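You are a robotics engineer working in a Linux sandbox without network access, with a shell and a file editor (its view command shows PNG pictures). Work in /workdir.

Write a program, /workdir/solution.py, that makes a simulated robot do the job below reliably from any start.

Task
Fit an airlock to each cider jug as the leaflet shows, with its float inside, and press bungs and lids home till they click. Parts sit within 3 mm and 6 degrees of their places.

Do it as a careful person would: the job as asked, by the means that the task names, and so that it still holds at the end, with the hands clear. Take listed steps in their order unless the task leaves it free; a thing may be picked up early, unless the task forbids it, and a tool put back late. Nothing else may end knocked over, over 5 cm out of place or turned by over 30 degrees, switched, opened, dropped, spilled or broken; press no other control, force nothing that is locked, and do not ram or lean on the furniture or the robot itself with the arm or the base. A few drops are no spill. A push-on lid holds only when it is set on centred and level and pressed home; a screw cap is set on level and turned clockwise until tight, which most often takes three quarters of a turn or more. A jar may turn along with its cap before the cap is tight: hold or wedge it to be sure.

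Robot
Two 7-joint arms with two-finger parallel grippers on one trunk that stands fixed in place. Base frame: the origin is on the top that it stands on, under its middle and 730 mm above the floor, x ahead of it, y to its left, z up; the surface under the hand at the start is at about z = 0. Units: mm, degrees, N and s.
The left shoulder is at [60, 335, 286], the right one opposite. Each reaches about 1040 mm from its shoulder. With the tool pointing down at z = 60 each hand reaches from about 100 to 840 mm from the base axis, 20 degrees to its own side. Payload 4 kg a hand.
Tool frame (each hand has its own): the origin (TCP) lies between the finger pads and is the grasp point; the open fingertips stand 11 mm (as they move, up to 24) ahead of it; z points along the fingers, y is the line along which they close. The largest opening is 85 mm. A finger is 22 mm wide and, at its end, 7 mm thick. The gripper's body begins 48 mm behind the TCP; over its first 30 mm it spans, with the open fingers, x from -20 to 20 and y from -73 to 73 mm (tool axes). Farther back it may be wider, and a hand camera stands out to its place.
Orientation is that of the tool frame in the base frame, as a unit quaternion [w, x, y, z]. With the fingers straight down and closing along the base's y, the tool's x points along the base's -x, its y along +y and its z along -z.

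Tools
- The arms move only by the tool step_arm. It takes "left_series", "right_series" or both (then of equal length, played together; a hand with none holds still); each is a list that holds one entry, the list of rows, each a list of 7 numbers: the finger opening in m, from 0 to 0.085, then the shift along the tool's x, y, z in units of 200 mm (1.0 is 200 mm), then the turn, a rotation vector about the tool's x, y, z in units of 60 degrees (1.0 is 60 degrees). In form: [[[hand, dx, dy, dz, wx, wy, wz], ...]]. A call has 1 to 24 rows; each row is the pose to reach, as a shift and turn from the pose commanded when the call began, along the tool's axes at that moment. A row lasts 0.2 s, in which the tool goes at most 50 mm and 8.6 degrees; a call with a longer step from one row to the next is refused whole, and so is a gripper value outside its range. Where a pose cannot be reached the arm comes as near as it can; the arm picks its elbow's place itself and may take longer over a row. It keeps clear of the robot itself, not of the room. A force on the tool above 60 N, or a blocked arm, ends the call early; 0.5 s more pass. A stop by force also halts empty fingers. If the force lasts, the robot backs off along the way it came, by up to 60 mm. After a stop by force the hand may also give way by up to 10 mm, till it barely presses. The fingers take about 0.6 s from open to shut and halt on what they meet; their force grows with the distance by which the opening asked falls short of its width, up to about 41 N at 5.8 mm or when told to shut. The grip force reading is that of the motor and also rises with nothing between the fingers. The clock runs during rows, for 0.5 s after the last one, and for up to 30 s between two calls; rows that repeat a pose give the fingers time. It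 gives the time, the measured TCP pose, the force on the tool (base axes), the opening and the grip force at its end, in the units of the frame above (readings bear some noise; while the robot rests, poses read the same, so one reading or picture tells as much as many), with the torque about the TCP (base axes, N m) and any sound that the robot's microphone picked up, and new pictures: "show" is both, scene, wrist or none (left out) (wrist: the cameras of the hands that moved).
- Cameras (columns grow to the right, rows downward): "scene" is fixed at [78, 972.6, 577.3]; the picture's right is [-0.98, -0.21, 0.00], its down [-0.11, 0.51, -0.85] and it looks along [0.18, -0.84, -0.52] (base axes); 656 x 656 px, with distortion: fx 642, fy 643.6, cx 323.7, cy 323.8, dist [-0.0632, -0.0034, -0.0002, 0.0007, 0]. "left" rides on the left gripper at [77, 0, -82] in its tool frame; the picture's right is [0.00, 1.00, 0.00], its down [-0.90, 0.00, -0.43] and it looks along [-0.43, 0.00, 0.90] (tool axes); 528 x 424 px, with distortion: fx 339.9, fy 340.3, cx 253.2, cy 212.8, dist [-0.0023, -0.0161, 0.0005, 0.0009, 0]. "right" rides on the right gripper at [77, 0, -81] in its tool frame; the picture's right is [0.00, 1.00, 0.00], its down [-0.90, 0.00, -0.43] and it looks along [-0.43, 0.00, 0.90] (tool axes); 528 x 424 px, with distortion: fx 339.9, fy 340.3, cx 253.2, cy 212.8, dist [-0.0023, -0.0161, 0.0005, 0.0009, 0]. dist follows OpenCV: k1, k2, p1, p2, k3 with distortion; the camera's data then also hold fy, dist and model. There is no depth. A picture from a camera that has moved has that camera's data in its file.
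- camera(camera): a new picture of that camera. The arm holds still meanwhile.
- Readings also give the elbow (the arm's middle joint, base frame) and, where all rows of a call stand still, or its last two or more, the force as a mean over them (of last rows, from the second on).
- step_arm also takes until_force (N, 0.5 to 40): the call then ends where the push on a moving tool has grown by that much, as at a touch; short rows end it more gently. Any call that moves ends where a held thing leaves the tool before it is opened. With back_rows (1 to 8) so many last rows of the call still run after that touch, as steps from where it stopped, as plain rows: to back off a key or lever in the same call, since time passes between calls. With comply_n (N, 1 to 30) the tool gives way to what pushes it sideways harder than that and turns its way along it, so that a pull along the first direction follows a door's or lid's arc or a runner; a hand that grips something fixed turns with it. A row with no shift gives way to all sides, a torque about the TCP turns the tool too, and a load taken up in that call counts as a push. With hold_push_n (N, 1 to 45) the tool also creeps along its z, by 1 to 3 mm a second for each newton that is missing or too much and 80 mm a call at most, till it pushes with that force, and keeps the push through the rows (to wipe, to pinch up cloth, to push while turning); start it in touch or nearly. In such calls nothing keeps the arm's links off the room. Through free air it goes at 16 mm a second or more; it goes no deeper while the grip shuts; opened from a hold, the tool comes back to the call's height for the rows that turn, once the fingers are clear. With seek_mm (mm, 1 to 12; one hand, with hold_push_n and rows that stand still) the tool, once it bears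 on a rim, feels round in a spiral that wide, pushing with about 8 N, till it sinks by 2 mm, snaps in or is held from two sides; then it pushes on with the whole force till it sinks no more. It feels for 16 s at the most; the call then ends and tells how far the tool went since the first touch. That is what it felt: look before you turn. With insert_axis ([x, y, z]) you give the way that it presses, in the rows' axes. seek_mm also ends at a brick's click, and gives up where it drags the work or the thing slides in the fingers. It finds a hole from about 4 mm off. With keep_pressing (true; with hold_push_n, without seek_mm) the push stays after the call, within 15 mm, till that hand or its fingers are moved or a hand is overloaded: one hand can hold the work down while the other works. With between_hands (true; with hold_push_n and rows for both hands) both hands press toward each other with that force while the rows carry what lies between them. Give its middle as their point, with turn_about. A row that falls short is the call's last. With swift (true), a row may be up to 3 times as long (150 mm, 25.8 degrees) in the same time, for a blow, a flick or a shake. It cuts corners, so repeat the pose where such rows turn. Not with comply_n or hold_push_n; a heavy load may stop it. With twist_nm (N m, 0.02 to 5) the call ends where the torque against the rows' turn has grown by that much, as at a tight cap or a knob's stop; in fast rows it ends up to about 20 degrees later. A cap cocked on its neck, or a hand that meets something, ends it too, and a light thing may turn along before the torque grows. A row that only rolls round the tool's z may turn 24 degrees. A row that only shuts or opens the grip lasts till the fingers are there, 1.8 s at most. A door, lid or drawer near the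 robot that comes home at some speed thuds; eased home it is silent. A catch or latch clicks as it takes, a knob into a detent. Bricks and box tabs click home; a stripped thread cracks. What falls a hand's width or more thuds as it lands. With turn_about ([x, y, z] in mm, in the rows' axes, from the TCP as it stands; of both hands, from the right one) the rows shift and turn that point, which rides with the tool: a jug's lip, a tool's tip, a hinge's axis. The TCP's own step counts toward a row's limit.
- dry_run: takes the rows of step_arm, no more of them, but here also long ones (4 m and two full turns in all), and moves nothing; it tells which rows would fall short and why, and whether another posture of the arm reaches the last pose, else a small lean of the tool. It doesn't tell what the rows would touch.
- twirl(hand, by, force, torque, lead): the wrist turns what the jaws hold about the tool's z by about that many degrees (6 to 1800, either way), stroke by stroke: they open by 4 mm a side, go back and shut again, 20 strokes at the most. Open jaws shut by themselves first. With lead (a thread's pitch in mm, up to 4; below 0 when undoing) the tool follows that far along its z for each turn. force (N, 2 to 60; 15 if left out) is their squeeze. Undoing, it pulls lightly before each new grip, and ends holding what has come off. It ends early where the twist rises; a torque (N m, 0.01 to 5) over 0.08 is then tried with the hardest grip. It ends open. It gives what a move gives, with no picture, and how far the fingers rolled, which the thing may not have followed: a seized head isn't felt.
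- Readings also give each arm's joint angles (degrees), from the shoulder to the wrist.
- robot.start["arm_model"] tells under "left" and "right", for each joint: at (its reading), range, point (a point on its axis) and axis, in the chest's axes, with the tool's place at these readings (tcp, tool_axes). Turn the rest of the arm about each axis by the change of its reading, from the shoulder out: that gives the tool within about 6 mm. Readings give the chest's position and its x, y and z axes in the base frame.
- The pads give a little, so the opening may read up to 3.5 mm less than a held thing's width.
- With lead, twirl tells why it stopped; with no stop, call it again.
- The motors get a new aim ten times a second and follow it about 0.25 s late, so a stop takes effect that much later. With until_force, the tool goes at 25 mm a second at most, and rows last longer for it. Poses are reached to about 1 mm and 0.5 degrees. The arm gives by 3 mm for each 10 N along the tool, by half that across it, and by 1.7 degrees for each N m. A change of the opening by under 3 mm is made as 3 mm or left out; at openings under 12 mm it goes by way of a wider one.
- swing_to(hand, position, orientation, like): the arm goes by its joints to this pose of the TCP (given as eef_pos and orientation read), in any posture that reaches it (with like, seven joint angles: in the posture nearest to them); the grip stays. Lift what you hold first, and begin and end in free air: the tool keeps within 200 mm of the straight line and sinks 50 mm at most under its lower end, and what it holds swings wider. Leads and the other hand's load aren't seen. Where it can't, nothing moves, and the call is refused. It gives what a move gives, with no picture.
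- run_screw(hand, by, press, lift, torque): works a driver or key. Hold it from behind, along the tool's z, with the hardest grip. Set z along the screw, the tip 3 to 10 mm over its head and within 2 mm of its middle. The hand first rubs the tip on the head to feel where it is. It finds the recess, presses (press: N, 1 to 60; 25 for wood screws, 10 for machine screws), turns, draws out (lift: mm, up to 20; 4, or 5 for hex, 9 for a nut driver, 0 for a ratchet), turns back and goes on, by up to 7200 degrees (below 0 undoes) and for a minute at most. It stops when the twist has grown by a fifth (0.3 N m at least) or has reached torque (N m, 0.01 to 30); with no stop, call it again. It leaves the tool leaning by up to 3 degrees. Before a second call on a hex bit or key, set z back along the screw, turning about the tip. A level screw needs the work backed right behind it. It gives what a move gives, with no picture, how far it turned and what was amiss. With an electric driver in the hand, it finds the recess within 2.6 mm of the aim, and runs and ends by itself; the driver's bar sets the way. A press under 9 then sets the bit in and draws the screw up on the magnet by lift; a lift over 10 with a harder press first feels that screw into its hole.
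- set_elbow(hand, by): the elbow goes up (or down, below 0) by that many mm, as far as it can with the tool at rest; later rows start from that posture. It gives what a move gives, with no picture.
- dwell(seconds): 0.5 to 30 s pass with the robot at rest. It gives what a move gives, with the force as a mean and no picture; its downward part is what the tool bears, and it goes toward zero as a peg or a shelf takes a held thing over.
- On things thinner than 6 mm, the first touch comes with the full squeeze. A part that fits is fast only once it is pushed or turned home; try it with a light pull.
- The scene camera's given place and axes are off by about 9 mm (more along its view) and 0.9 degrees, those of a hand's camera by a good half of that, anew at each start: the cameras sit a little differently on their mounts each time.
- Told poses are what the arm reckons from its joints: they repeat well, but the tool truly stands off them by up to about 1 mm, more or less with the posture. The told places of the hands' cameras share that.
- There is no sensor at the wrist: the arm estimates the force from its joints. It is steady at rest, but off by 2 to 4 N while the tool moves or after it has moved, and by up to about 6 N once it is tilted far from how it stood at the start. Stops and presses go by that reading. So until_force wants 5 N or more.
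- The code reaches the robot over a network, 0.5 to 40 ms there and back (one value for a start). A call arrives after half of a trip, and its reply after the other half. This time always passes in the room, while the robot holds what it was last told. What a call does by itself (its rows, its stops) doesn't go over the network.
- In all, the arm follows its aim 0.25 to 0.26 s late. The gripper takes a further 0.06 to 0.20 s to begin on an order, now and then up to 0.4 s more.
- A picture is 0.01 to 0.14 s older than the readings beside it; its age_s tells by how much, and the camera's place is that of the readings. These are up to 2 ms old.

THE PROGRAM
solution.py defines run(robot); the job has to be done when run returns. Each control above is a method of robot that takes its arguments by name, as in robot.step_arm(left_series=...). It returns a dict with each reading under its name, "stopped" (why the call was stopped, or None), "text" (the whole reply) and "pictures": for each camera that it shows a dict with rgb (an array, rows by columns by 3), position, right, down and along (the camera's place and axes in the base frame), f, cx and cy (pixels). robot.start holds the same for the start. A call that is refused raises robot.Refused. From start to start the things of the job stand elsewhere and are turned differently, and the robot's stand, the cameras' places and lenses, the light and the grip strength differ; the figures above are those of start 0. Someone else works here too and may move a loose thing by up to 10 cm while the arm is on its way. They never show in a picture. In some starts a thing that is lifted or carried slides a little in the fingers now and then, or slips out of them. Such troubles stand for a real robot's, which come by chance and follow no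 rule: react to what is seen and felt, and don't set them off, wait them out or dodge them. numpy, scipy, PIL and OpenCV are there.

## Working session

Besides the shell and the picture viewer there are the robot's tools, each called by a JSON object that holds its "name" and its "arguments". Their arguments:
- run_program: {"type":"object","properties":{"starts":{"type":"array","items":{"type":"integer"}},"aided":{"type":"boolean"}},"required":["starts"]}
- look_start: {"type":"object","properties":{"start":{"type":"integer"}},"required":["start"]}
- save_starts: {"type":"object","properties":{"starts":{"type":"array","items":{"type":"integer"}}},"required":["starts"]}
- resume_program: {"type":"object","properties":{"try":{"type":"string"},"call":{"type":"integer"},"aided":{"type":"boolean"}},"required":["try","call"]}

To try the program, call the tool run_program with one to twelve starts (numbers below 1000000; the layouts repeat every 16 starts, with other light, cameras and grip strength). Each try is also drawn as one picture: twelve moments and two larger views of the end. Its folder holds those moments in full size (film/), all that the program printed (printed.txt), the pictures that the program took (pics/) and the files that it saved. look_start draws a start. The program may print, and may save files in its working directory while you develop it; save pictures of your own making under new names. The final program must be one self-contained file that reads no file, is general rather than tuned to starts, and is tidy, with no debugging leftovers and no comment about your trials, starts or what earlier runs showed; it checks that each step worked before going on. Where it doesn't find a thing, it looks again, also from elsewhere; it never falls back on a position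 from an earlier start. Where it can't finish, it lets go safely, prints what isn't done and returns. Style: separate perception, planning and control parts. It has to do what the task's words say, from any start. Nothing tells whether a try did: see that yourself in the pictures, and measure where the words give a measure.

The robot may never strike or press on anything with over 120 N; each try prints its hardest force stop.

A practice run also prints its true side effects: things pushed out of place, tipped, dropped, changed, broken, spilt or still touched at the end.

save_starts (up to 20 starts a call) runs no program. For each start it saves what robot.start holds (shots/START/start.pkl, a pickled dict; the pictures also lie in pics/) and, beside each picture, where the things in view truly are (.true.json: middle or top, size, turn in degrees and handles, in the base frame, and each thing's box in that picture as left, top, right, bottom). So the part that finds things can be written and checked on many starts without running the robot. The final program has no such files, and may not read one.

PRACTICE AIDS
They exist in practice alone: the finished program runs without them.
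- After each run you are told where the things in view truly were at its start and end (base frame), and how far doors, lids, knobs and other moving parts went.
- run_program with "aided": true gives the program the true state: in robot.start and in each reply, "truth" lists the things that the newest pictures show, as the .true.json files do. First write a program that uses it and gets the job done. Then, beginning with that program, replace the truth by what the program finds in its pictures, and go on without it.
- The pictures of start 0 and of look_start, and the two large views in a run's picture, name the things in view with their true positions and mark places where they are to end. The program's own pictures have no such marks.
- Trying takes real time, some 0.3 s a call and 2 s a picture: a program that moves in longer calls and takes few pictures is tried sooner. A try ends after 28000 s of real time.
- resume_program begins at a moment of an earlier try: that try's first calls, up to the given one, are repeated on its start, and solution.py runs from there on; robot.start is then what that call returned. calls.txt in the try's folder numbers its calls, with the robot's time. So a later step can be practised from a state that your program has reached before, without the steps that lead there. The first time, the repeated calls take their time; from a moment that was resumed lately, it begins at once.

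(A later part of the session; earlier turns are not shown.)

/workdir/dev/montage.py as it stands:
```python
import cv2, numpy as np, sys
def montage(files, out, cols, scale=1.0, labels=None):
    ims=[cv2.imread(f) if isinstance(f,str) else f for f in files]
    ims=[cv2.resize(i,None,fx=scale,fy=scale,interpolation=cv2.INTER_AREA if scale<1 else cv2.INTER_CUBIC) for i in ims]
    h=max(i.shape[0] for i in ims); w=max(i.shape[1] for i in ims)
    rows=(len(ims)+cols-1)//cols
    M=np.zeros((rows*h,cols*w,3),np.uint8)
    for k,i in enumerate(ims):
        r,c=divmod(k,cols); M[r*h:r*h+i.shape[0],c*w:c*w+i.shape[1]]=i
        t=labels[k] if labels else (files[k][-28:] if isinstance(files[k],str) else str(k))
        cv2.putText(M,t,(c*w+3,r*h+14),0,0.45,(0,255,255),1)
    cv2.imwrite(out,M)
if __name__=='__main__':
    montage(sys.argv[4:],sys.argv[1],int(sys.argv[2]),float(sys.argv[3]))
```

View /workdir/dev/m0.png

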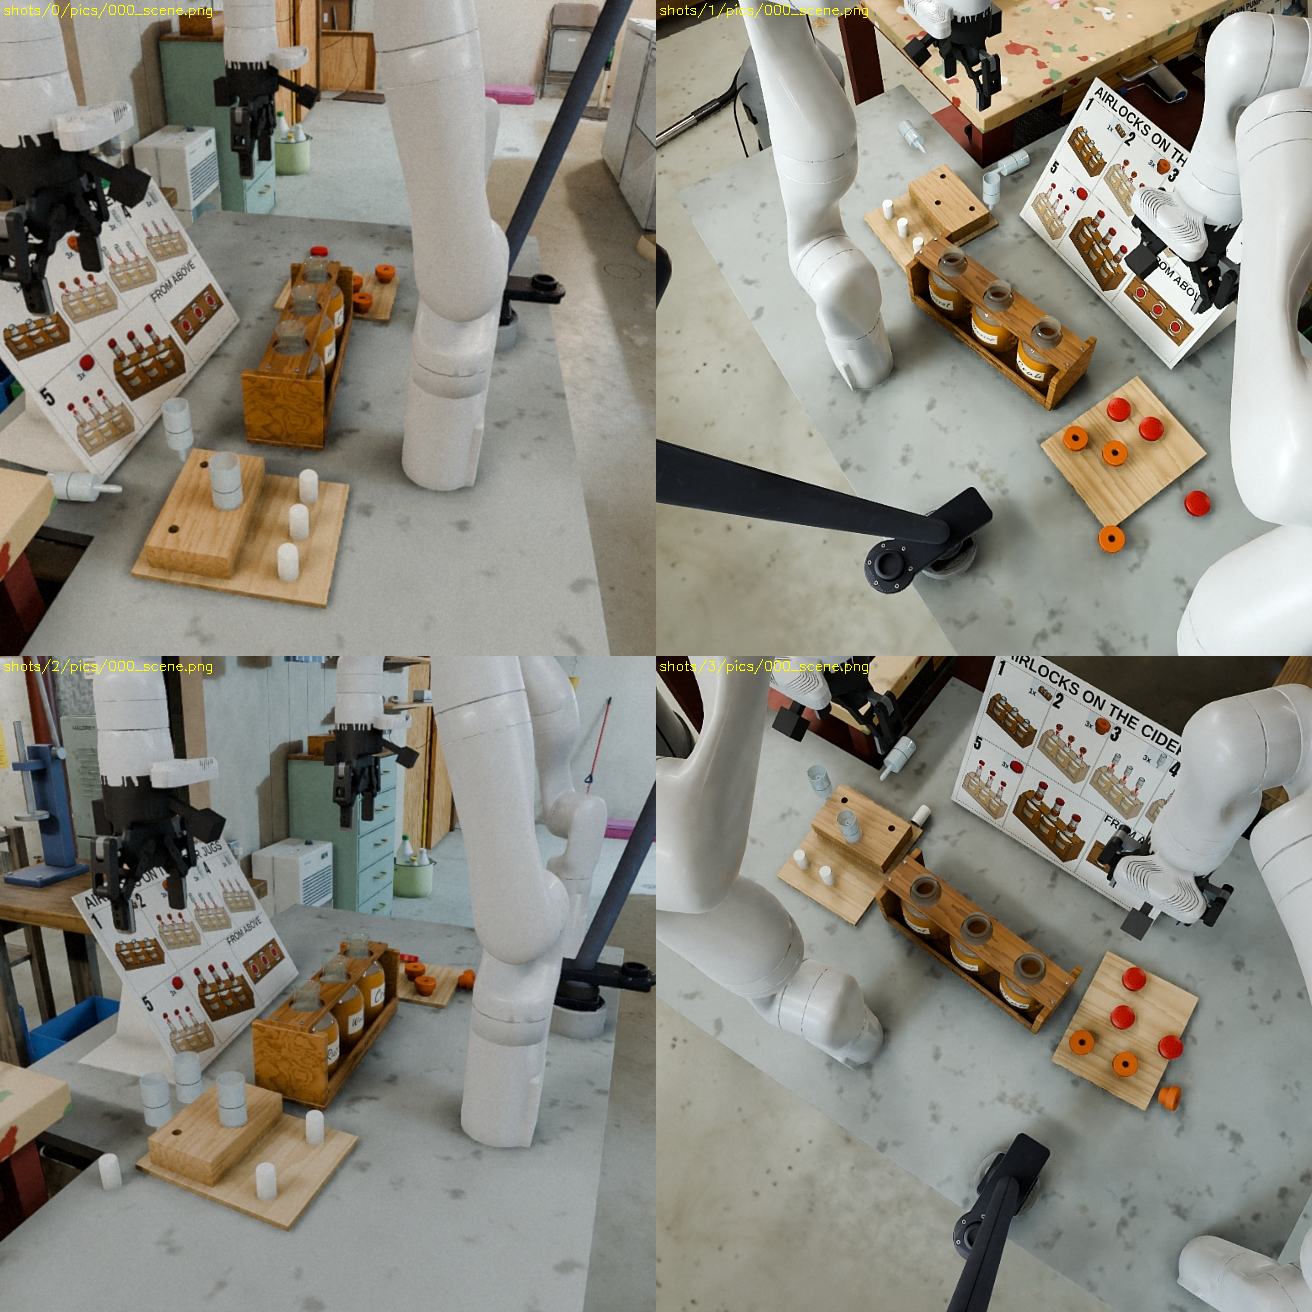

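View /workdir/dev/m1.png

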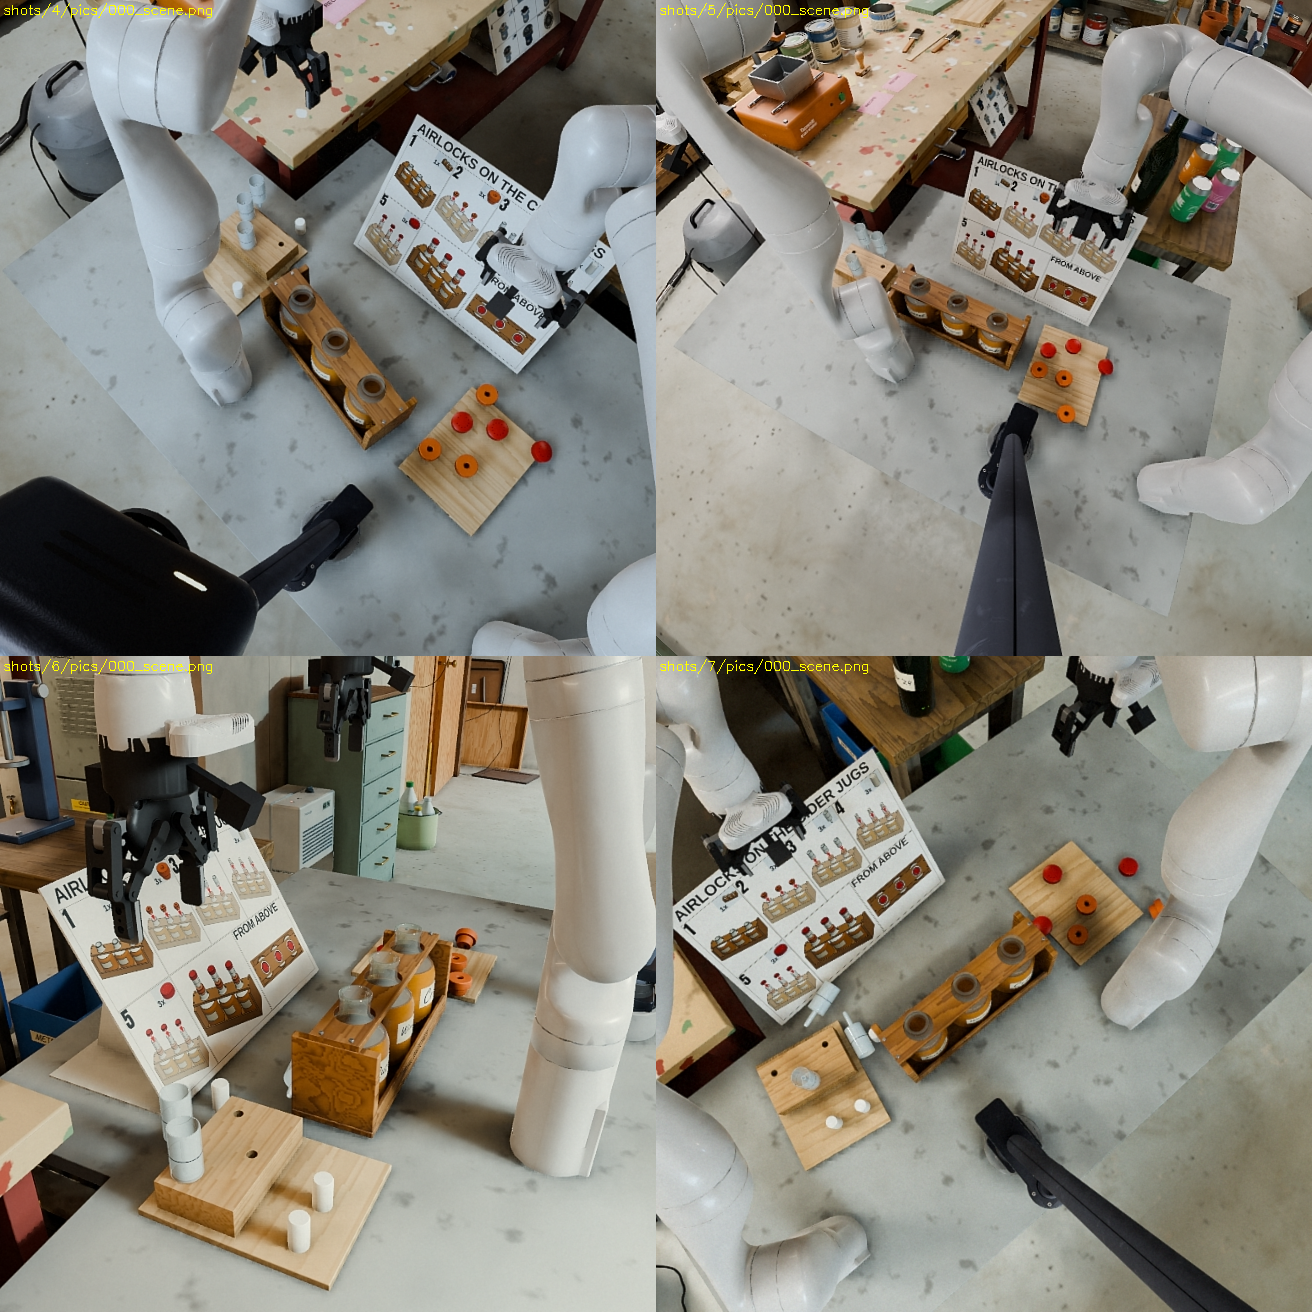

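View /workdir/dev/m2.png

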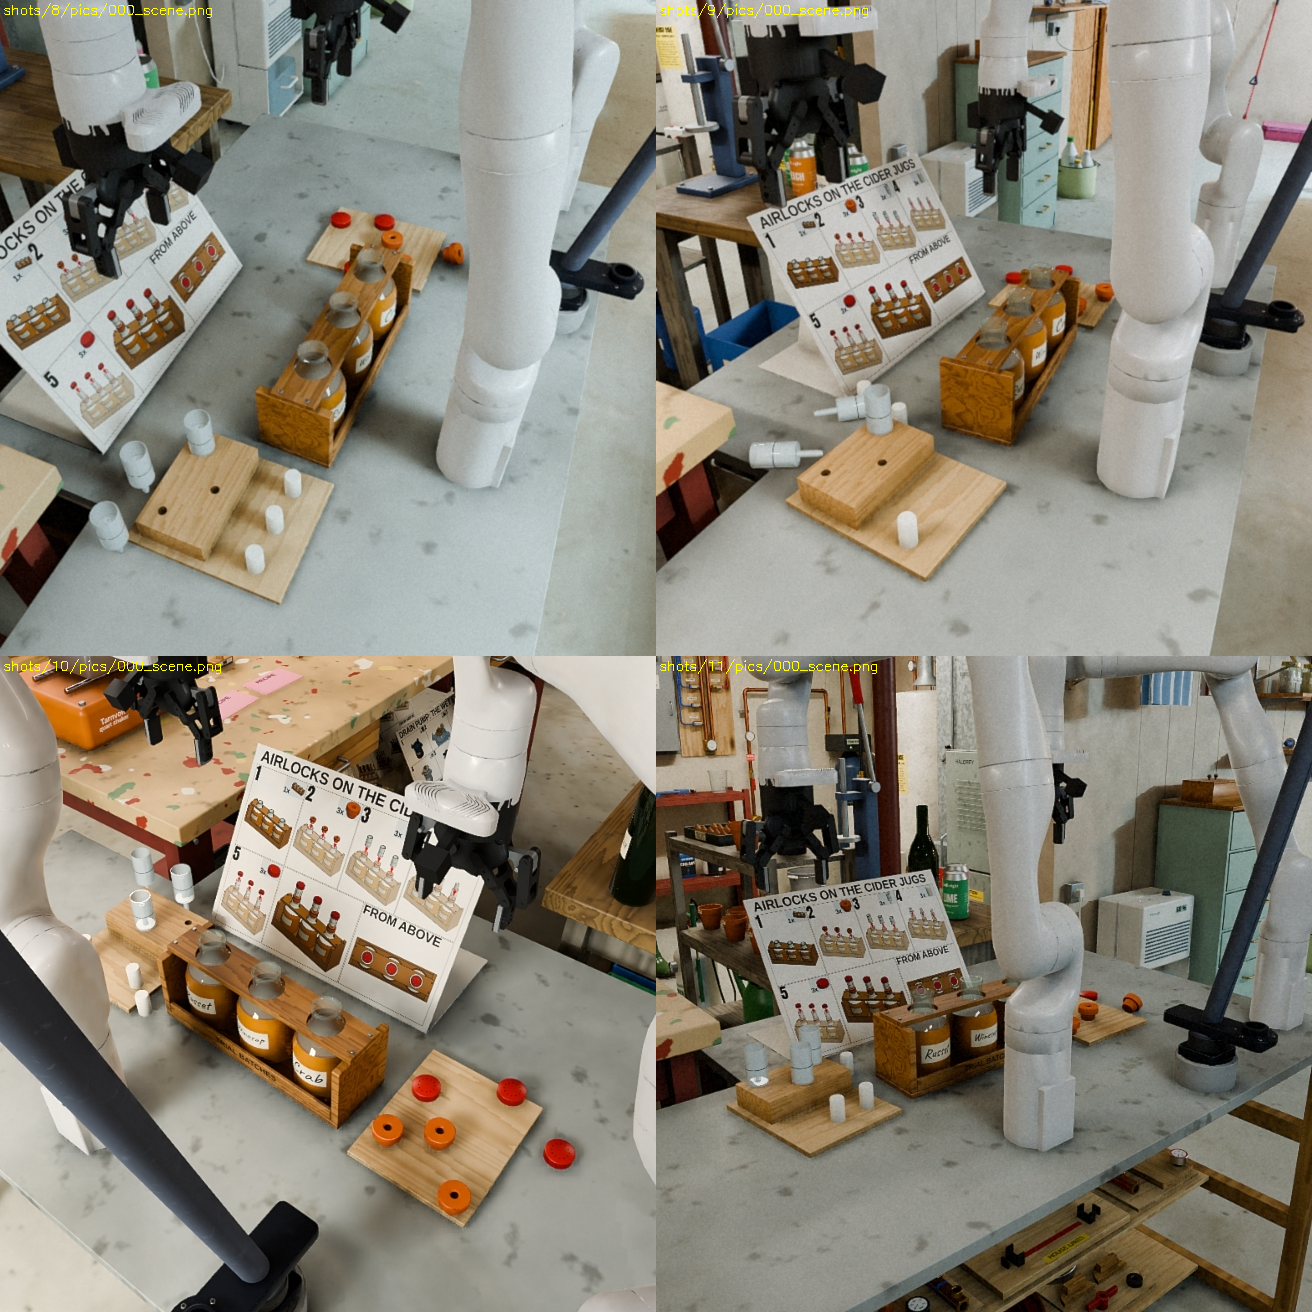

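View /workdir/dev/m3.png

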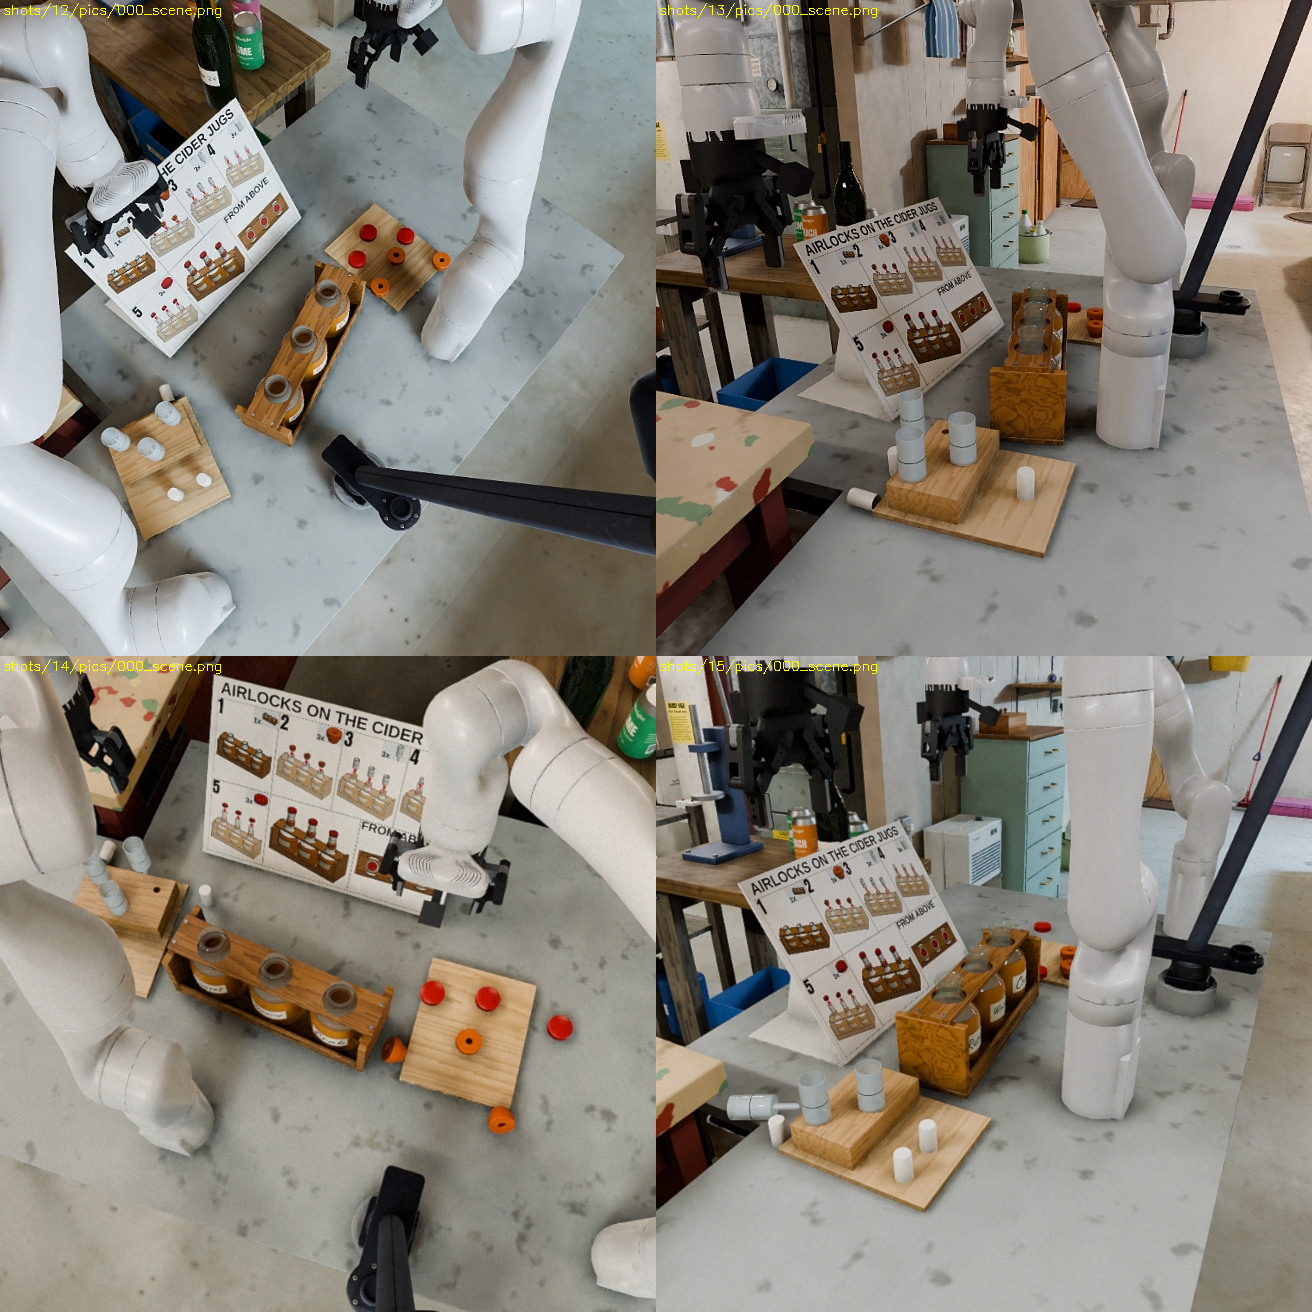

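{"name": "look_start", "arguments": {"start": 3}}

```text
time: 0.0
left_eef_pos: [357.9, 462.2, 373.7]
left_orientation: [0.0, 0.0, 1.0, 0.0]
left_ft_force: [0.0, 0.0, 0.0]
left_torque: [0.0, 0.0, 0.0]
left_gripper_width: 85.1
left_finger_force: 0.1
left_joint angles: [-12.5, 1.4, 12.1, 92.9, -0.3, 85.8, -155.4]
left_elbow: [70.0, 338.0, 706.1]
right_eef_pos: [372.7, 49.0, 343.4]
right_orientation: [-0.001, 0.001, 1.0, 0.001]
right_ft_force: [0.0, 0.1, 0.0]
right_torque: [-0.01, 0.0, -0.01]
right_gripper_width: 85.1
right_finger_force: 0.1
right_joint angles: [52.5, 24.8, 3.8, 67.9, -1.7, 87.3, 131.0]
right_elbow: [171.9, -193.1, 667.9]
chest position: [0.1, -0.1, 285.7]
chest axes: [[1.0, -0.0004, 0.0], [0.0004, 1.0, 0.0], [0.0, 0.0, 1.0]]
pictures: runs/002_start3/pics/000_scene.png, runs/002_start3/pics/000_right.png, runs/002_start3/pics/000_left.png
```

```bash
cd /workdir; python3 - <<'E'
import pickle, numpy as np
np.set_printoptions(precision=3,suppress=True,linewidth=200)
for s in range(16):
    st=pickle.load(open(f'shots/{s}/start.pkl','rb'))
    print(s, st['left_orientation'], st['right_orientation'], st['left_joint angles'], st['right_joint angles'])
    for c,p in st['pictures'].items():
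        off = '' if c=='scene' else np.array(p['position'])-np.array(st[c+'_eef_pos'])
        print('    ',c,p['rgb'].shape,p['f'],p['fy'],p['cx'],p['cy'],p['dist'],p['model'],off, p['along'])
E
python3 dev/montage.py dev/m0.png 3 1 shots/{1,2,3,7,12,13}/pics/000_left.png shots/{2,7,14}/pics/000_right.png
```

```text
0 [0.0, 0.001, 1.0, 0.0] [0.0, 0.0, 1.0, 0.0] [4.2, 14.1, 34.2, 93.5, -8.2, 74.9, -148.6] [51.6, 26.0, 1.7, 75.3, -0.7, 78.6, 130.1]
     scene (656, 656, 3) 642.0 643.6 323.7 323.8 [-0.063 -0.003 -0.     0.001  0.   ] radial  [ 0.179 -0.836 -0.519]
     right (424, 528, 3) 339.9 340.3 253.2 212.8 [-0.002 -0.016  0.001  0.001  0.   ] radial [-77.8   0.5  81.4] [ 0.431  0.    -0.902]
     left (424, 528, 3) 339.9 340.3 253.2 212.8 [-0.002 -0.016  0.001  0.001  0.   ] radial [-76.8   0.3  82. ] [ 0.43  -0.001 -0.903]
1 [0.0, -0.001, 1.0, 0.0] [0.0, 0.0, 1.0, 0.001] [-3.9, 8.3, 26.4, 95.5, -3.7, 77.1, -149.2] [51.4, 23.1, 4.3, 66.6, -1.7, 90.3, 132.5]
     scene (656, 656, 3) 643.4 644.9 323.7 323.8 [-0.063 -0.003 -0.     0.001  0.   ] radial  [ 0.283  0.396 -0.873]
     right (424, 528, 3) 339.9 340.3 253.2 212.8 [-0.002 -0.016  0.001  0.001  0.   ] radial [-76.9   0.7  81.6] [ 0.43   0.002 -0.903]
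     left (424, 528, 3) 339.9 340.3 253.2 212.8 [-0.002 -0.016  0.001  0.001  0.   ] radial [-76.6  -0.2  82. ] [ 0.43   0.002 -0.903]
2 [0.0, 0.0, 1.0, 0.0] [0.0, 0.0, 1.0, 0.001] [2.5, 16.5, 36.2, 92.9, -10.1, 73.9, -144.6] [50.7, 24.4, 1.7, 73.0, -0.7, 82.6, 131.0]
     scene (656, 656, 3) 662.1 663.7 323.7 323.8 [-0.063 -0.003 -0.     0.001  0.   ] radial  [ 0.375 -0.837 -0.399]
     right (424, 528, 3) 339.9 340.3 253.2 212.8 [-0.002 -0.016  0.001  0.001  0.   ] radial [-77.2  -1.1  81.5] [ 0.431 -0.001 -0.902]
     left (424, 528, 3) 339.9 340.3 253.2 212.8 [-0.002 -0.016  0.001  0.001  0.   ] radial [-77.2   0.1  82.2] [ 0.43  -0.002 -0.903]
3 [0.0, 0.0, 1.0, 0.0] [-0.001, 0.001, 1.0, 0.001] [-12.5, 1.4, 12.1, 92.9, -0.3, 85.8, -155.4] [52.5, 24.8, 3.8, 67.9, -1.7, 87.3, 131.0]
     scene (656, 656, 3) 656.3 657.9 323.7 323.8 [-0.063 -0.003 -0.     0.001  0.   ] radial  [ 0.22   0.139 -0.966]
     right (424, 528, 3) 339.9 340.3 253.2 212.8 [-0.002 -0.016  0.001  0.001  0.   ] radial [-77.7  -0.1  81.4] [ 0.429  0.002 -0.903]
     left (424, 528, 3) 339.9 340.3 253.2 212.8 [-0.002 -0.016  0.001  0.001  0.   ] radial [-77.1   0.3  82.1] [ 0.431  0.    -0.902]
4 [0.001, -0.001, 1.0, 0.0] [0.0, 0.001, 1.0, 0.0] [5.1, 8.3, 35.5, 83.8, -4.9, 89.4, -150.0] [48.7, 22.0, 1.4, 71.6, -0.5, 86.4, 132.5]
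     scene (656, 656, 3) 575.3 576.7 323.7 323.8 [-0.063 -0.003 -0.     0.001  0.   ] radial  [ 0.278  0.268 -0.922]
     right (424, 528, 3) 339.9 340.3 253.2 212.8 [-0.002 -0.016  0.001  0.001  0.   ] radial [-77.6   0.7  81.6] [ 0.431 -0.001 -0.902]
     left (424, 528, 3) 339.9 340.3 253.2 212.8 [-0.002 -0.016  0.001  0.001  0.   ] radial [-77.2   0.1  81.8] [ 0.432  0.    -0.902]
5 [0.0, 0.0, 1.0, 0.0] [-0.001, 0.001, 1.0, 0.0] [-48.8, 4.9, 25.9, 92.8, -2.2, 82.9, -105.1] [49.3, 24.9, 0.0, 77.4, 0.0, 77.7, 130.6]
     scene (656, 656, 3) 340.8 341.6 323.7 323.8 [-0.063 -0.003 -0.     0.001  0.   ] radial  [ 0.39   0.185 -0.902]
     right (424, 528, 3) 339.9 340.3 253.2 212.8 [-0.002 -0.016  0.001  0.001  0.   ] radial [-76.    0.6  81.8] [ 0.429 -0.    -0.903]
     left (424, 528, 3) 339.9 340.3 253.2 212.8 [-0.002 -0.016  0.001  0.001  0.   ] radial [-76.8  -0.3  82.1] [ 0.43  -0.    -0.903]
6 [0.0, 0.0, 1.0, 0.0] [0.001, 0.0, 1.0, 0.0] [-5.4, 15.4, 33.6, 91.0, -8.7, 76.3, -139.9] [38.1, 31.1, -5.7, 55.1, 3.0, 93.9, 137.2]
     scene (656, 656, 3) 688.3 690.0 323.7 323.8 [-0.063 -0.003 -0.     0.001  0.   ] radial  [ 0.35  -0.8   -0.488]
     right (424, 528, 3) 339.9 340.3 253.2 212.8 [-0.002 -0.016  0.001  0.001  0.   ] radial [-77.3   1.1  81.3] [ 0.432  0.002 -0.902]
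     left (424, 528, 3) 339.9 340.3 253.2 212.8 [-0.002 -0.016  0.001  0.001  0.   ] radial [-76.5   0.1  82.4] [ 0.43   0.001 -0.902]
7 [0.0, 0.0, 1.0, 0.0] [0.001, 0.001, 1.0, 0.0] [26.8, 39.3, -14.0, 52.7, 8.8, 88.8, 142.1] [13.9, 12.1, 47.0, 99.0, -9.2, 72.8, -144.9]
     scene (656, 656, 3) 558.9 560.2 323.7 323.8 [-0.063 -0.003 -0.     0.001  0.   ] radial  [ 0.217 -0.179 -0.96 ]
     right (424, 528, 3) 339.9 340.3 253.2 212.8 [-0.002 -0.016  0.001  0.001  0.   ] radial [-76.5   0.9  81.6] [ 0.43  -0.001 -0.903]
     left (424, 528, 3) 339.9 340.3 253.2 212.8 [-0.002 -0.016  0.001  0.001  0.   ] radial [-76.8   0.3  82.1] [ 0.43  -0.    -0.903]
8 [0.0, 0.0, 1.0, 0.0] [0.0, 0.001, 1.0, 0.001] [-2.3, 10.8, 20.7, 86.0, -3.8, 83.9, -156.9] [52.7, 27.0, 1.2, 61.1, -0.6, 91.9, 128.3]
     scene (656, 656, 3) 684.0 685.6 323.7 323.8 [-0.063 -0.003 -0.     0.001  0.   ] radial  [ 0.248 -0.654 -0.715]
     right (424, 528, 3) 339.9 340.3 253.2 212.8 [-0.002 -0.016  0.001  0.001  0.   ] radial [-77.7   0.9  81.4] [ 0.433 -0.    -0.901]
     left (424, 528, 3) 339.9 340.3 253.2 212.8 [-0.002 -0.016  0.001  0.001  0.   ] radial [-76.7   0.3  82.2] [ 0.432 -0.001 -0.902]
9 [0.0, 0.001, 1.0, 0.0] [-0.001, 0.001, 1.0, 0.0] [5.5, 7.8, 36.9, 86.4, -4.7, 87.3, -148.6] [50.6, 26.8, 0.3, 78.7, -0.2, 74.6, 129.7]
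     scene (656, 656, 3) 632.0 633.5 323.7 323.8 [-0.063 -0.003 -0.     0.001  0.   ] radial  [ 0.389 -0.79  -0.475]
     right (424, 528, 3) 339.9 340.3 253.2 212.8 [-0.002 -0.016  0.001  0.001  0.   ] radial [-77.8  -0.4  81.4] [ 0.428 -0.    -0.903]
     left (424, 528, 3) 339.9 340.3 253.2 212.8 [-0.002 -0.016  0.001  0.001  0.   ] radial [-77.3   0.4  82.2] [ 0.43   0.    -0.903]
10 [0.0, 0.001, 1.0, 0.0] [0.0, 0.001, 1.0, 0.001] [2.0, 8.2, 27.6, 91.0, -3.8, 81.8, -154.1] [46.0, 21.6, -1.5, 77.7, 0.5, 80.6, 132.4]
     scene (656, 656, 3) 767.6 769.4 323.7 323.8 [-0.063 -0.003 -0.     0.001  0.   ] radial  [ 0.565  0.421 -0.71 ]
     right (424, 528, 3) 339.9 340.3 253.2 212.8 [-0.002 -0.016  0.001  0.001  0.   ] radial [-76.1  -0.1  81.4] [ 0.43   0.002 -0.903]
     left (424, 528, 3) 339.9 340.3 253.2 212.8 [-0.002 -0.016  0.001  0.001  0.   ] radial [-76.9   0.   81.8] [ 0.43  -0.    -0.903]
11 [-0.002, 0.0, 1.0, -0.001] [0.0, 0.001, 1.0, 0.001] [-5.1, 9.8, 27.6, 91.0, -4.6, 80.5, -146.8] [47.4, 21.3, 0.2, 72.0, -0.2, 86.6, 132.8]
     scene (656, 656, 3) 777.6 779.5 323.7 323.8 [-0.063 -0.003 -0.     0.001  0.   ] radial  [ 0.72  -0.614 -0.325]
     right (424, 528, 3) 339.9 340.3 253.2 212.8 [-0.002 -0.016  0.001  0.001  0.   ] radial [-76.5  -1.   81.8] [ 0.429 -0.    -0.903]
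     left (424, 528, 3) 339.9 340.3 253.2 212.8 [-0.002 -0.016  0.001  0.001  0.   ] radial [-77.1   0.2  82.3] [ 0.427 -0.003 -0.904]
12 [0.0, 0.001, 1.0, 0.0] [-0.002, -0.003, 1.0, -0.003] [32.8, 28.7, -11.1, 58.3, 5.3, 93.4, 137.8] [1.5, 13.8, 35.0, 86.9, -7.6, 81.8, -145.9]
     scene (656, 656, 3) 537.3 538.6 323.7 323.8 [-0.063 -0.003 -0.     0.001  0.   ] radial  [ 0.264 -0.283 -0.922]
     right (424, 528, 3) 339.9 340.3 253.2 212.8 [-0.002 -0.016  0.001  0.001  0.   ] radial [-76.2  -0.3  81.8] [ 0.427 -0.002 -0.904]
     left (424, 528, 3) 339.9 340.3 253.2 212.8 [-0.002 -0.016  0.001  0.001  0.   ] radial [-76.9  -0.3  82.1] [ 0.43  -0.001 -0.903]
13 [0.0, 0.001, 1.0, 0.0] [-0.001, 0.001, 1.0, 0.0] [-13.7, 25.9, 31.0, 78.9, -13.3, 78.7, -135.2] [49.5, 24.4, 0.5, 76.7, -0.3, 78.9, 131.0]
     scene (656, 656, 3) 574.1 575.4 323.7 323.8 [-0.063 -0.003 -0.     0.001  0.   ] radial  [ 0.305 -0.876 -0.375]
     right (424, 528, 3) 339.9 340.3 253.2 212.8 [-0.002 -0.016  0.001  0.001  0.   ] radial [-75.8   0.2  81.5] [ 0.427 -0.001 -0.904]
     left (424, 528, 3) 339.9 340.3 253.2 212.8 [-0.002 -0.016  0.001  0.001  0.   ] radial [-76.9  -0.4  81.9] [ 0.428 -0.    -0.904]
14 [0.0, 0.0, 1.0, 0.0] [0.0, 0.001, 1.0, 0.0] [0.1, 7.6, 35.6, 90.6, -4.4, 83.1, -144.2] [52.2, 26.7, 1.7, 73.6, -0.8, 79.7, 129.4]
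     scene (656, 656, 3) 727.5 729.2 323.7 323.8 [-0.063 -0.003 -0.     0.001  0.   ] radial  [ 0.347  0.11  -0.931]
     right (424, 528, 3) 339.9 340.3 253.2 212.8 [-0.002 -0.016  0.001  0.001  0.   ] radial [-76.3  -0.4  81.3] [ 0.431 -0.    -0.902]
     left (424, 528, 3) 339.9 340.3 253.2 212.8 [-0.002 -0.016  0.001  0.001  0.   ] radial [-76.8  -0.3  81.9] [ 0.43   0.    -0.903]
15 [-0.001, 0.0, 1.0, -0.001] [0.002, 0.0, 1.0, 0.002] [-1.9, 6.1, 31.0, 84.5, -3.2, 90.3, -147.2] [38.5, 29.7, -2.7, 57.2, 1.3, 92.9, 139.2]
     scene (656, 656, 3) 628.0 629.5 323.7 323.8 [-0.063 -0.003 -0.     0.001  0.   ] radial  [ 0.398 -0.8   -0.449]
     right (424, 528, 3) 339.9 340.3 253.2 212.8 [-0.002 -0.016  0.001  0.001  0.   ] radial [-76.2  -0.1  81. ] [ 0.435  0.003 -0.9  ]
     left (424, 528, 3) 339.9 340.3 253.2 212.8 [-0.002 -0.016  0.001  0.001  0.   ] radial [-76.8  -0.2  82.3] [ 0.431 -0.002 -0.902]
```

View /workdir/dev/m0.png

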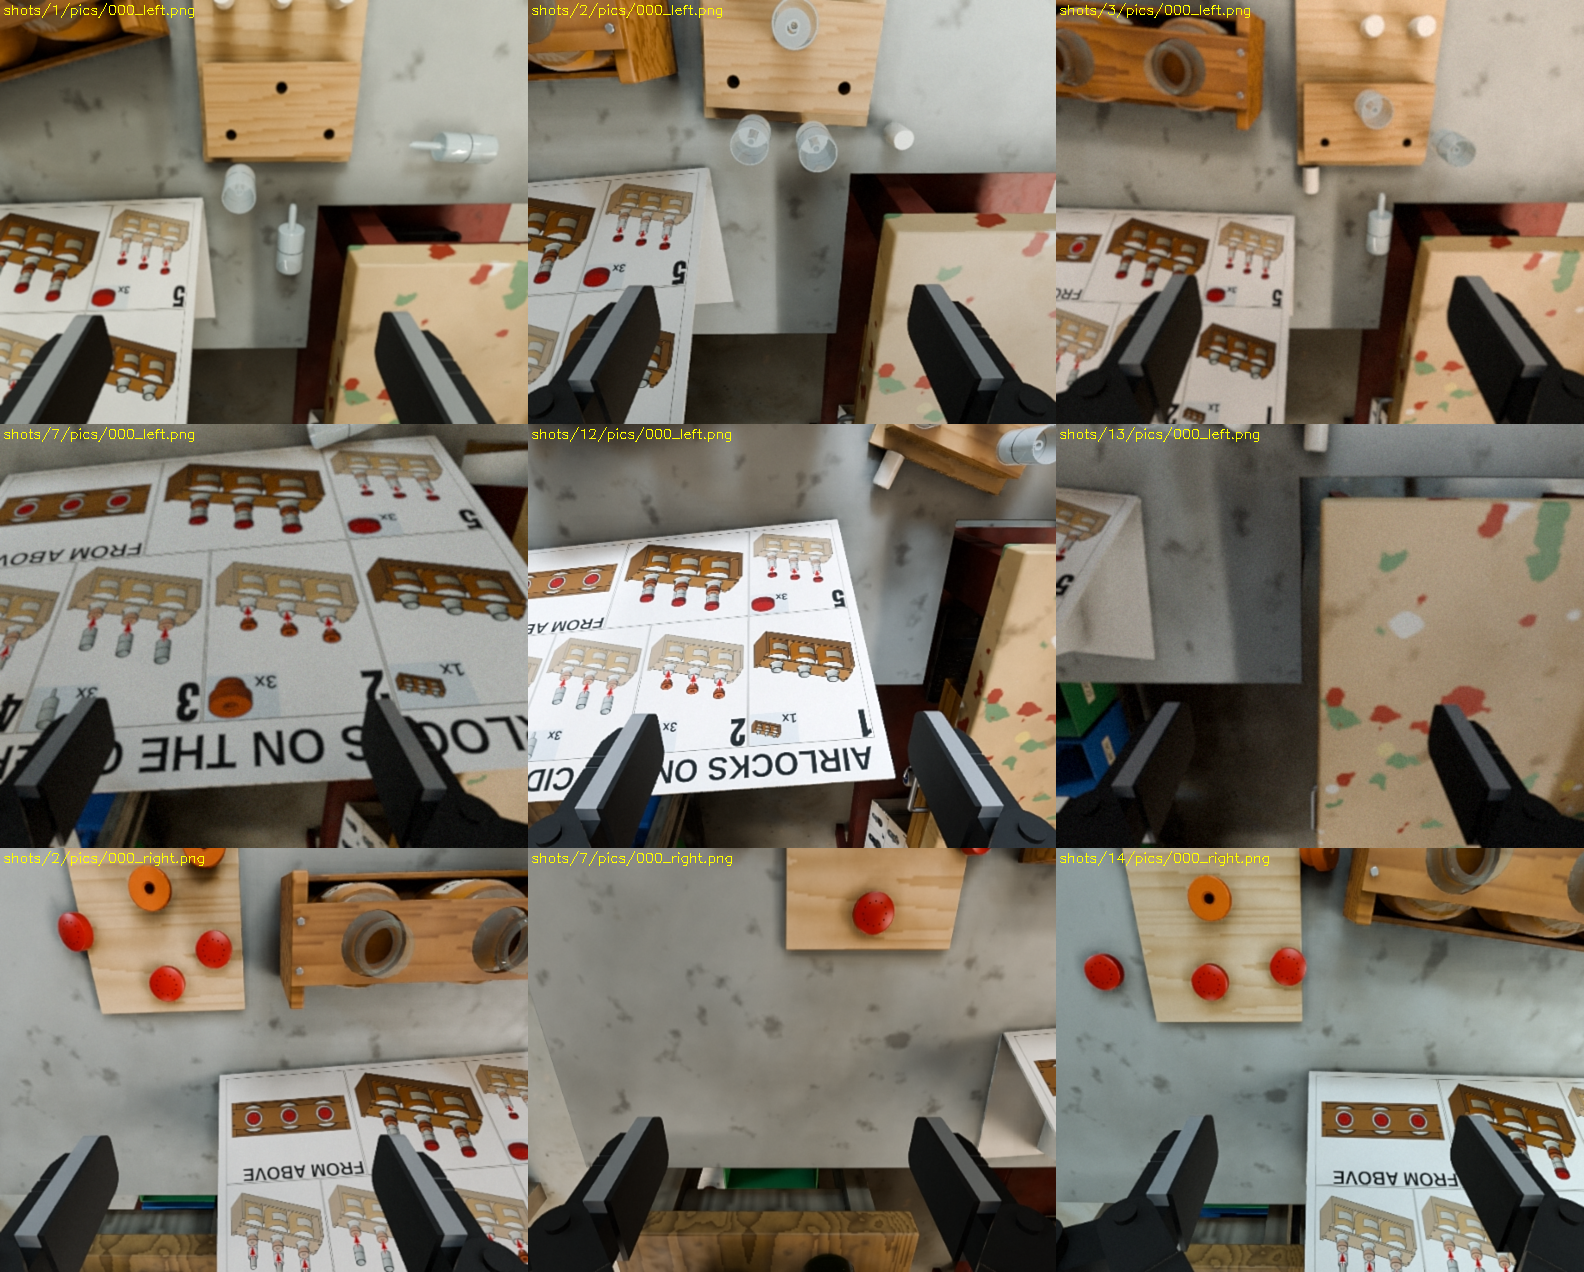

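View /workdir/runs/002_start3/pics/000_scene.png

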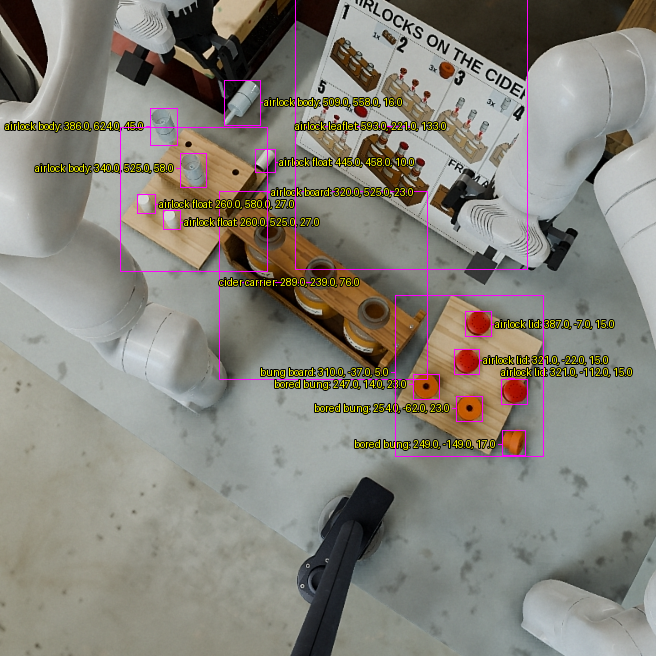

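```bash
cd /workdir; ls -R runs | head -30; pip list 2>/dev/null | head -80; which gcc g++ cc clang
```

```text
runs:
002_start3

runs/002_start3:
pics

runs/002_start3/pics:
000_left.json
000_left.png
000_right.json
000_right.png
000_scene.json
000_scene.pngwhich: no gcc in (/usr/local/sbin:/usr/local/bin:/usr/sbin:/usr/bin:/sbin:/bin)
which: no g++ in (/usr/local/sbin:/usr/local/bin:/usr/sbin:/usr/bin:/sbin:/bin)
which: no cc in (/usr/local/sbin:/usr/local/bin:/usr/sbin:/usr/bin:/sbin:/bin)
which: no clang in (/usr/local/sbin:/usr/local/bin:/usr/sbin:/usr/bin:/sbin:/bin)
```

```bash
cd /workdir; mkdir -p dev/x; cat > dev/x/lib0.py <<'E'
import numpy as np, cv2, pickle, time
from scipy.spatial.transform import Rotation as Rot
np.set_printoptions(precision=2,suppress=True,linewidth=200)
def unit(v): v=np.asarray(v,float); return v/np.linalg.norm(v)
def Rz(d): return Rot.from_euler('z',d,degrees=True).as_matrix()
def Ry(d): return Rot.from_euler('y',d,degrees=True).as_matrix()
def Rx(d): return Rot.from_euler('x',d,degrees=True).as_matrix()
DOWN=np.diag([-1.,1,-1])
def tool(yaw,pitch=0):
    # yaw 0: camera on the robot's side.  pitch>0: fingers swing towards the camera's side (camera looks more down)
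    return Rz(yaw)@DOWN@Ry(pitch)
CAMP=np.array([77,0,-82.]); CAMA=unit([-0.43,0,0.903])
class Arm:
    def __init__(s,robot,side):
        s.r=robot; s.side=side; s.grip=85; s.take(robot.start)
    def take(s,rep):
        s.rep=rep; s.p=np.array(rep[s.side+'_eef_pos'],float); q=rep[s.side+'_orientation']
        s.R=Rot.from_quat([q[1],q[2],q[3],q[0]]).as_matrix(); s.q=np.array(rep[s.side+'_joint angles'])
        s.f=np.array(rep[s.side+'_ft_force']); s.w=rep[s.side+'_gripper_width']
        return rep
    def rows(s,p,R,step,turn,hold):
        d=s.R.T@(np.asarray(p)-s.p); w=Rot.from_matrix(s.R.T@R).as_rotvec(degrees=True)
        n=max(1,int(np.ceil(max(np.linalg.norm(d)/step,np.linalg.norm(w)/turn))))
        return d,w,n
    def move(s,p,R=None,step=45,turn=8,hold=0,grip=None,**kw):
        if R is None: R=s.R
        if grip is not None: s.grip=grip
        while True:
            d,w,n=s.rows(p,R,step,turn,hold)
            m=min(n,24-hold)
            rows=[[s.grip/1000,*(d*k/n/200),*(w*k/n/60)] for k in range(1,m+1)]
            rows+= [rows[-1]]*hold
            rep=s.take(s.r.step_arm(**{s.side+'_series':[[[float(x) for x in r] for r in rows]]},**kw))
            if m==n or rep['stopped']: return rep
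    def still(s,n=3,grip=None,**kw):
        if grip is not None: s.grip=grip
        return s.take(s.r.step_arm(**{s.side+'_series':[[[s.grip/1000,0,0,0,0,0,0]]*n]},**kw))
    def swing(s,p,R,like=None):
        q=Rot.from_matrix(R).as_quat()
        kw={} if like is None else {'like':[float(x) for x in like]}
        return s.take(s.r.swing_to(hand=s.side,position=[float(x) for x in p],orientation=[float(q[3]),float(q[0]),float(q[1]),float(q[2])],**kw))
    def aim(s,target,dist,yaw,pitch):
        R=tool(yaw,pitch); return np.asarray(target)-R@(CAMA*dist+CAMP),R
    def snap(s):
        return s.r.camera(camera=s.side)
    def show(s,tag=''):
        print(tag,s.side,'t',s.rep['time'],'p',s.p,'z',s.R[:,2],'q',s.q,'f',s.f,'w',s.w,'stop',s.rep['stopped'])
def things(rep,name): return [t for t in rep['truth']['things'] if t['name']==name] if isinstance(rep['truth'],dict) else [t for t in rep['truth'] if t['name']==name]
E
cat > dev/x/e1.py <<'E'
def run(robot):
    print(robot.start.keys()); print(str(robot.start.get('truth'))[:600])
    print([a for a in dir(robot) if not a.startswith('_')])
    L=Arm(robot,'left'); R=Arm(robot,'right')
    # leaflet
    for tgt in ([560,120,150],):
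        p,Rm=R.aim(tgt,260,0,-15); R.move(p,Rm); R.show(); rep=R.snap(); print(rep.keys()); print(rep['text'])
    p,Rm=R.aim([289,139,152],150,10,20); R.move(p+[0,0,60],Rm); R.move(p,Rm); R.show(); R.snap()
    p,Rm=R.aim([289,139,152],170,10,-15); R.move(p,Rm); R.show(); R.snap()
    R.move(R.p+[0,0,80])
    p,Rm=R.aim([270,-90,20],300,0,20); R.move(p+[0,0,60],Rm);R.move(p,Rm); R.show(); R.snap()
    p,Rm=R.aim([249,-149,17],170,-10,10); R.move(p,Rm); R.show(); R.snap()
    p,Rm=R.aim([290,-90,17],200,-10,-20); R.move(p,Rm); R.show(); R.snap()
    R.move(R.p+[0,0,200])
    print(robot.dry_run(right_series=[[[0.085,0,0,0,0,0,1.0],[0.085,0,0,0,0,0,-1.5],[0.085,0,0,0,0,0,-3.0]]]))
    p,Rm=L.aim([400,540,40],330,0,20); L.move(p,Rm); L.show(); L.snap()
    p,Rm=L.aim([340,525,100],150,0,22); L.move(p,Rm); L.show(); L.snap()
    p,Rm=L.aim([345,560,70],210,0,-15); L.move(p+[0,0,50],Rm); L.move(p,Rm); L.show(); L.snap()
    L.move(L.p+[0,0,100])
    p,Rm=L.aim([480,520,20],220,-20,5); L.move(p,Rm); L.show(); L.snap()
    L.move(L.p+[0,0,150])
    p,Rm=L.aim([560,320,150],290,0,-15); L.move(p+[0,0,60],Rm); L.move(p,Rm); L.show(); L.snap()
E
cat dev/x/lib0.py dev/x/e1.py > solution.py
```

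```text
(no output)
```

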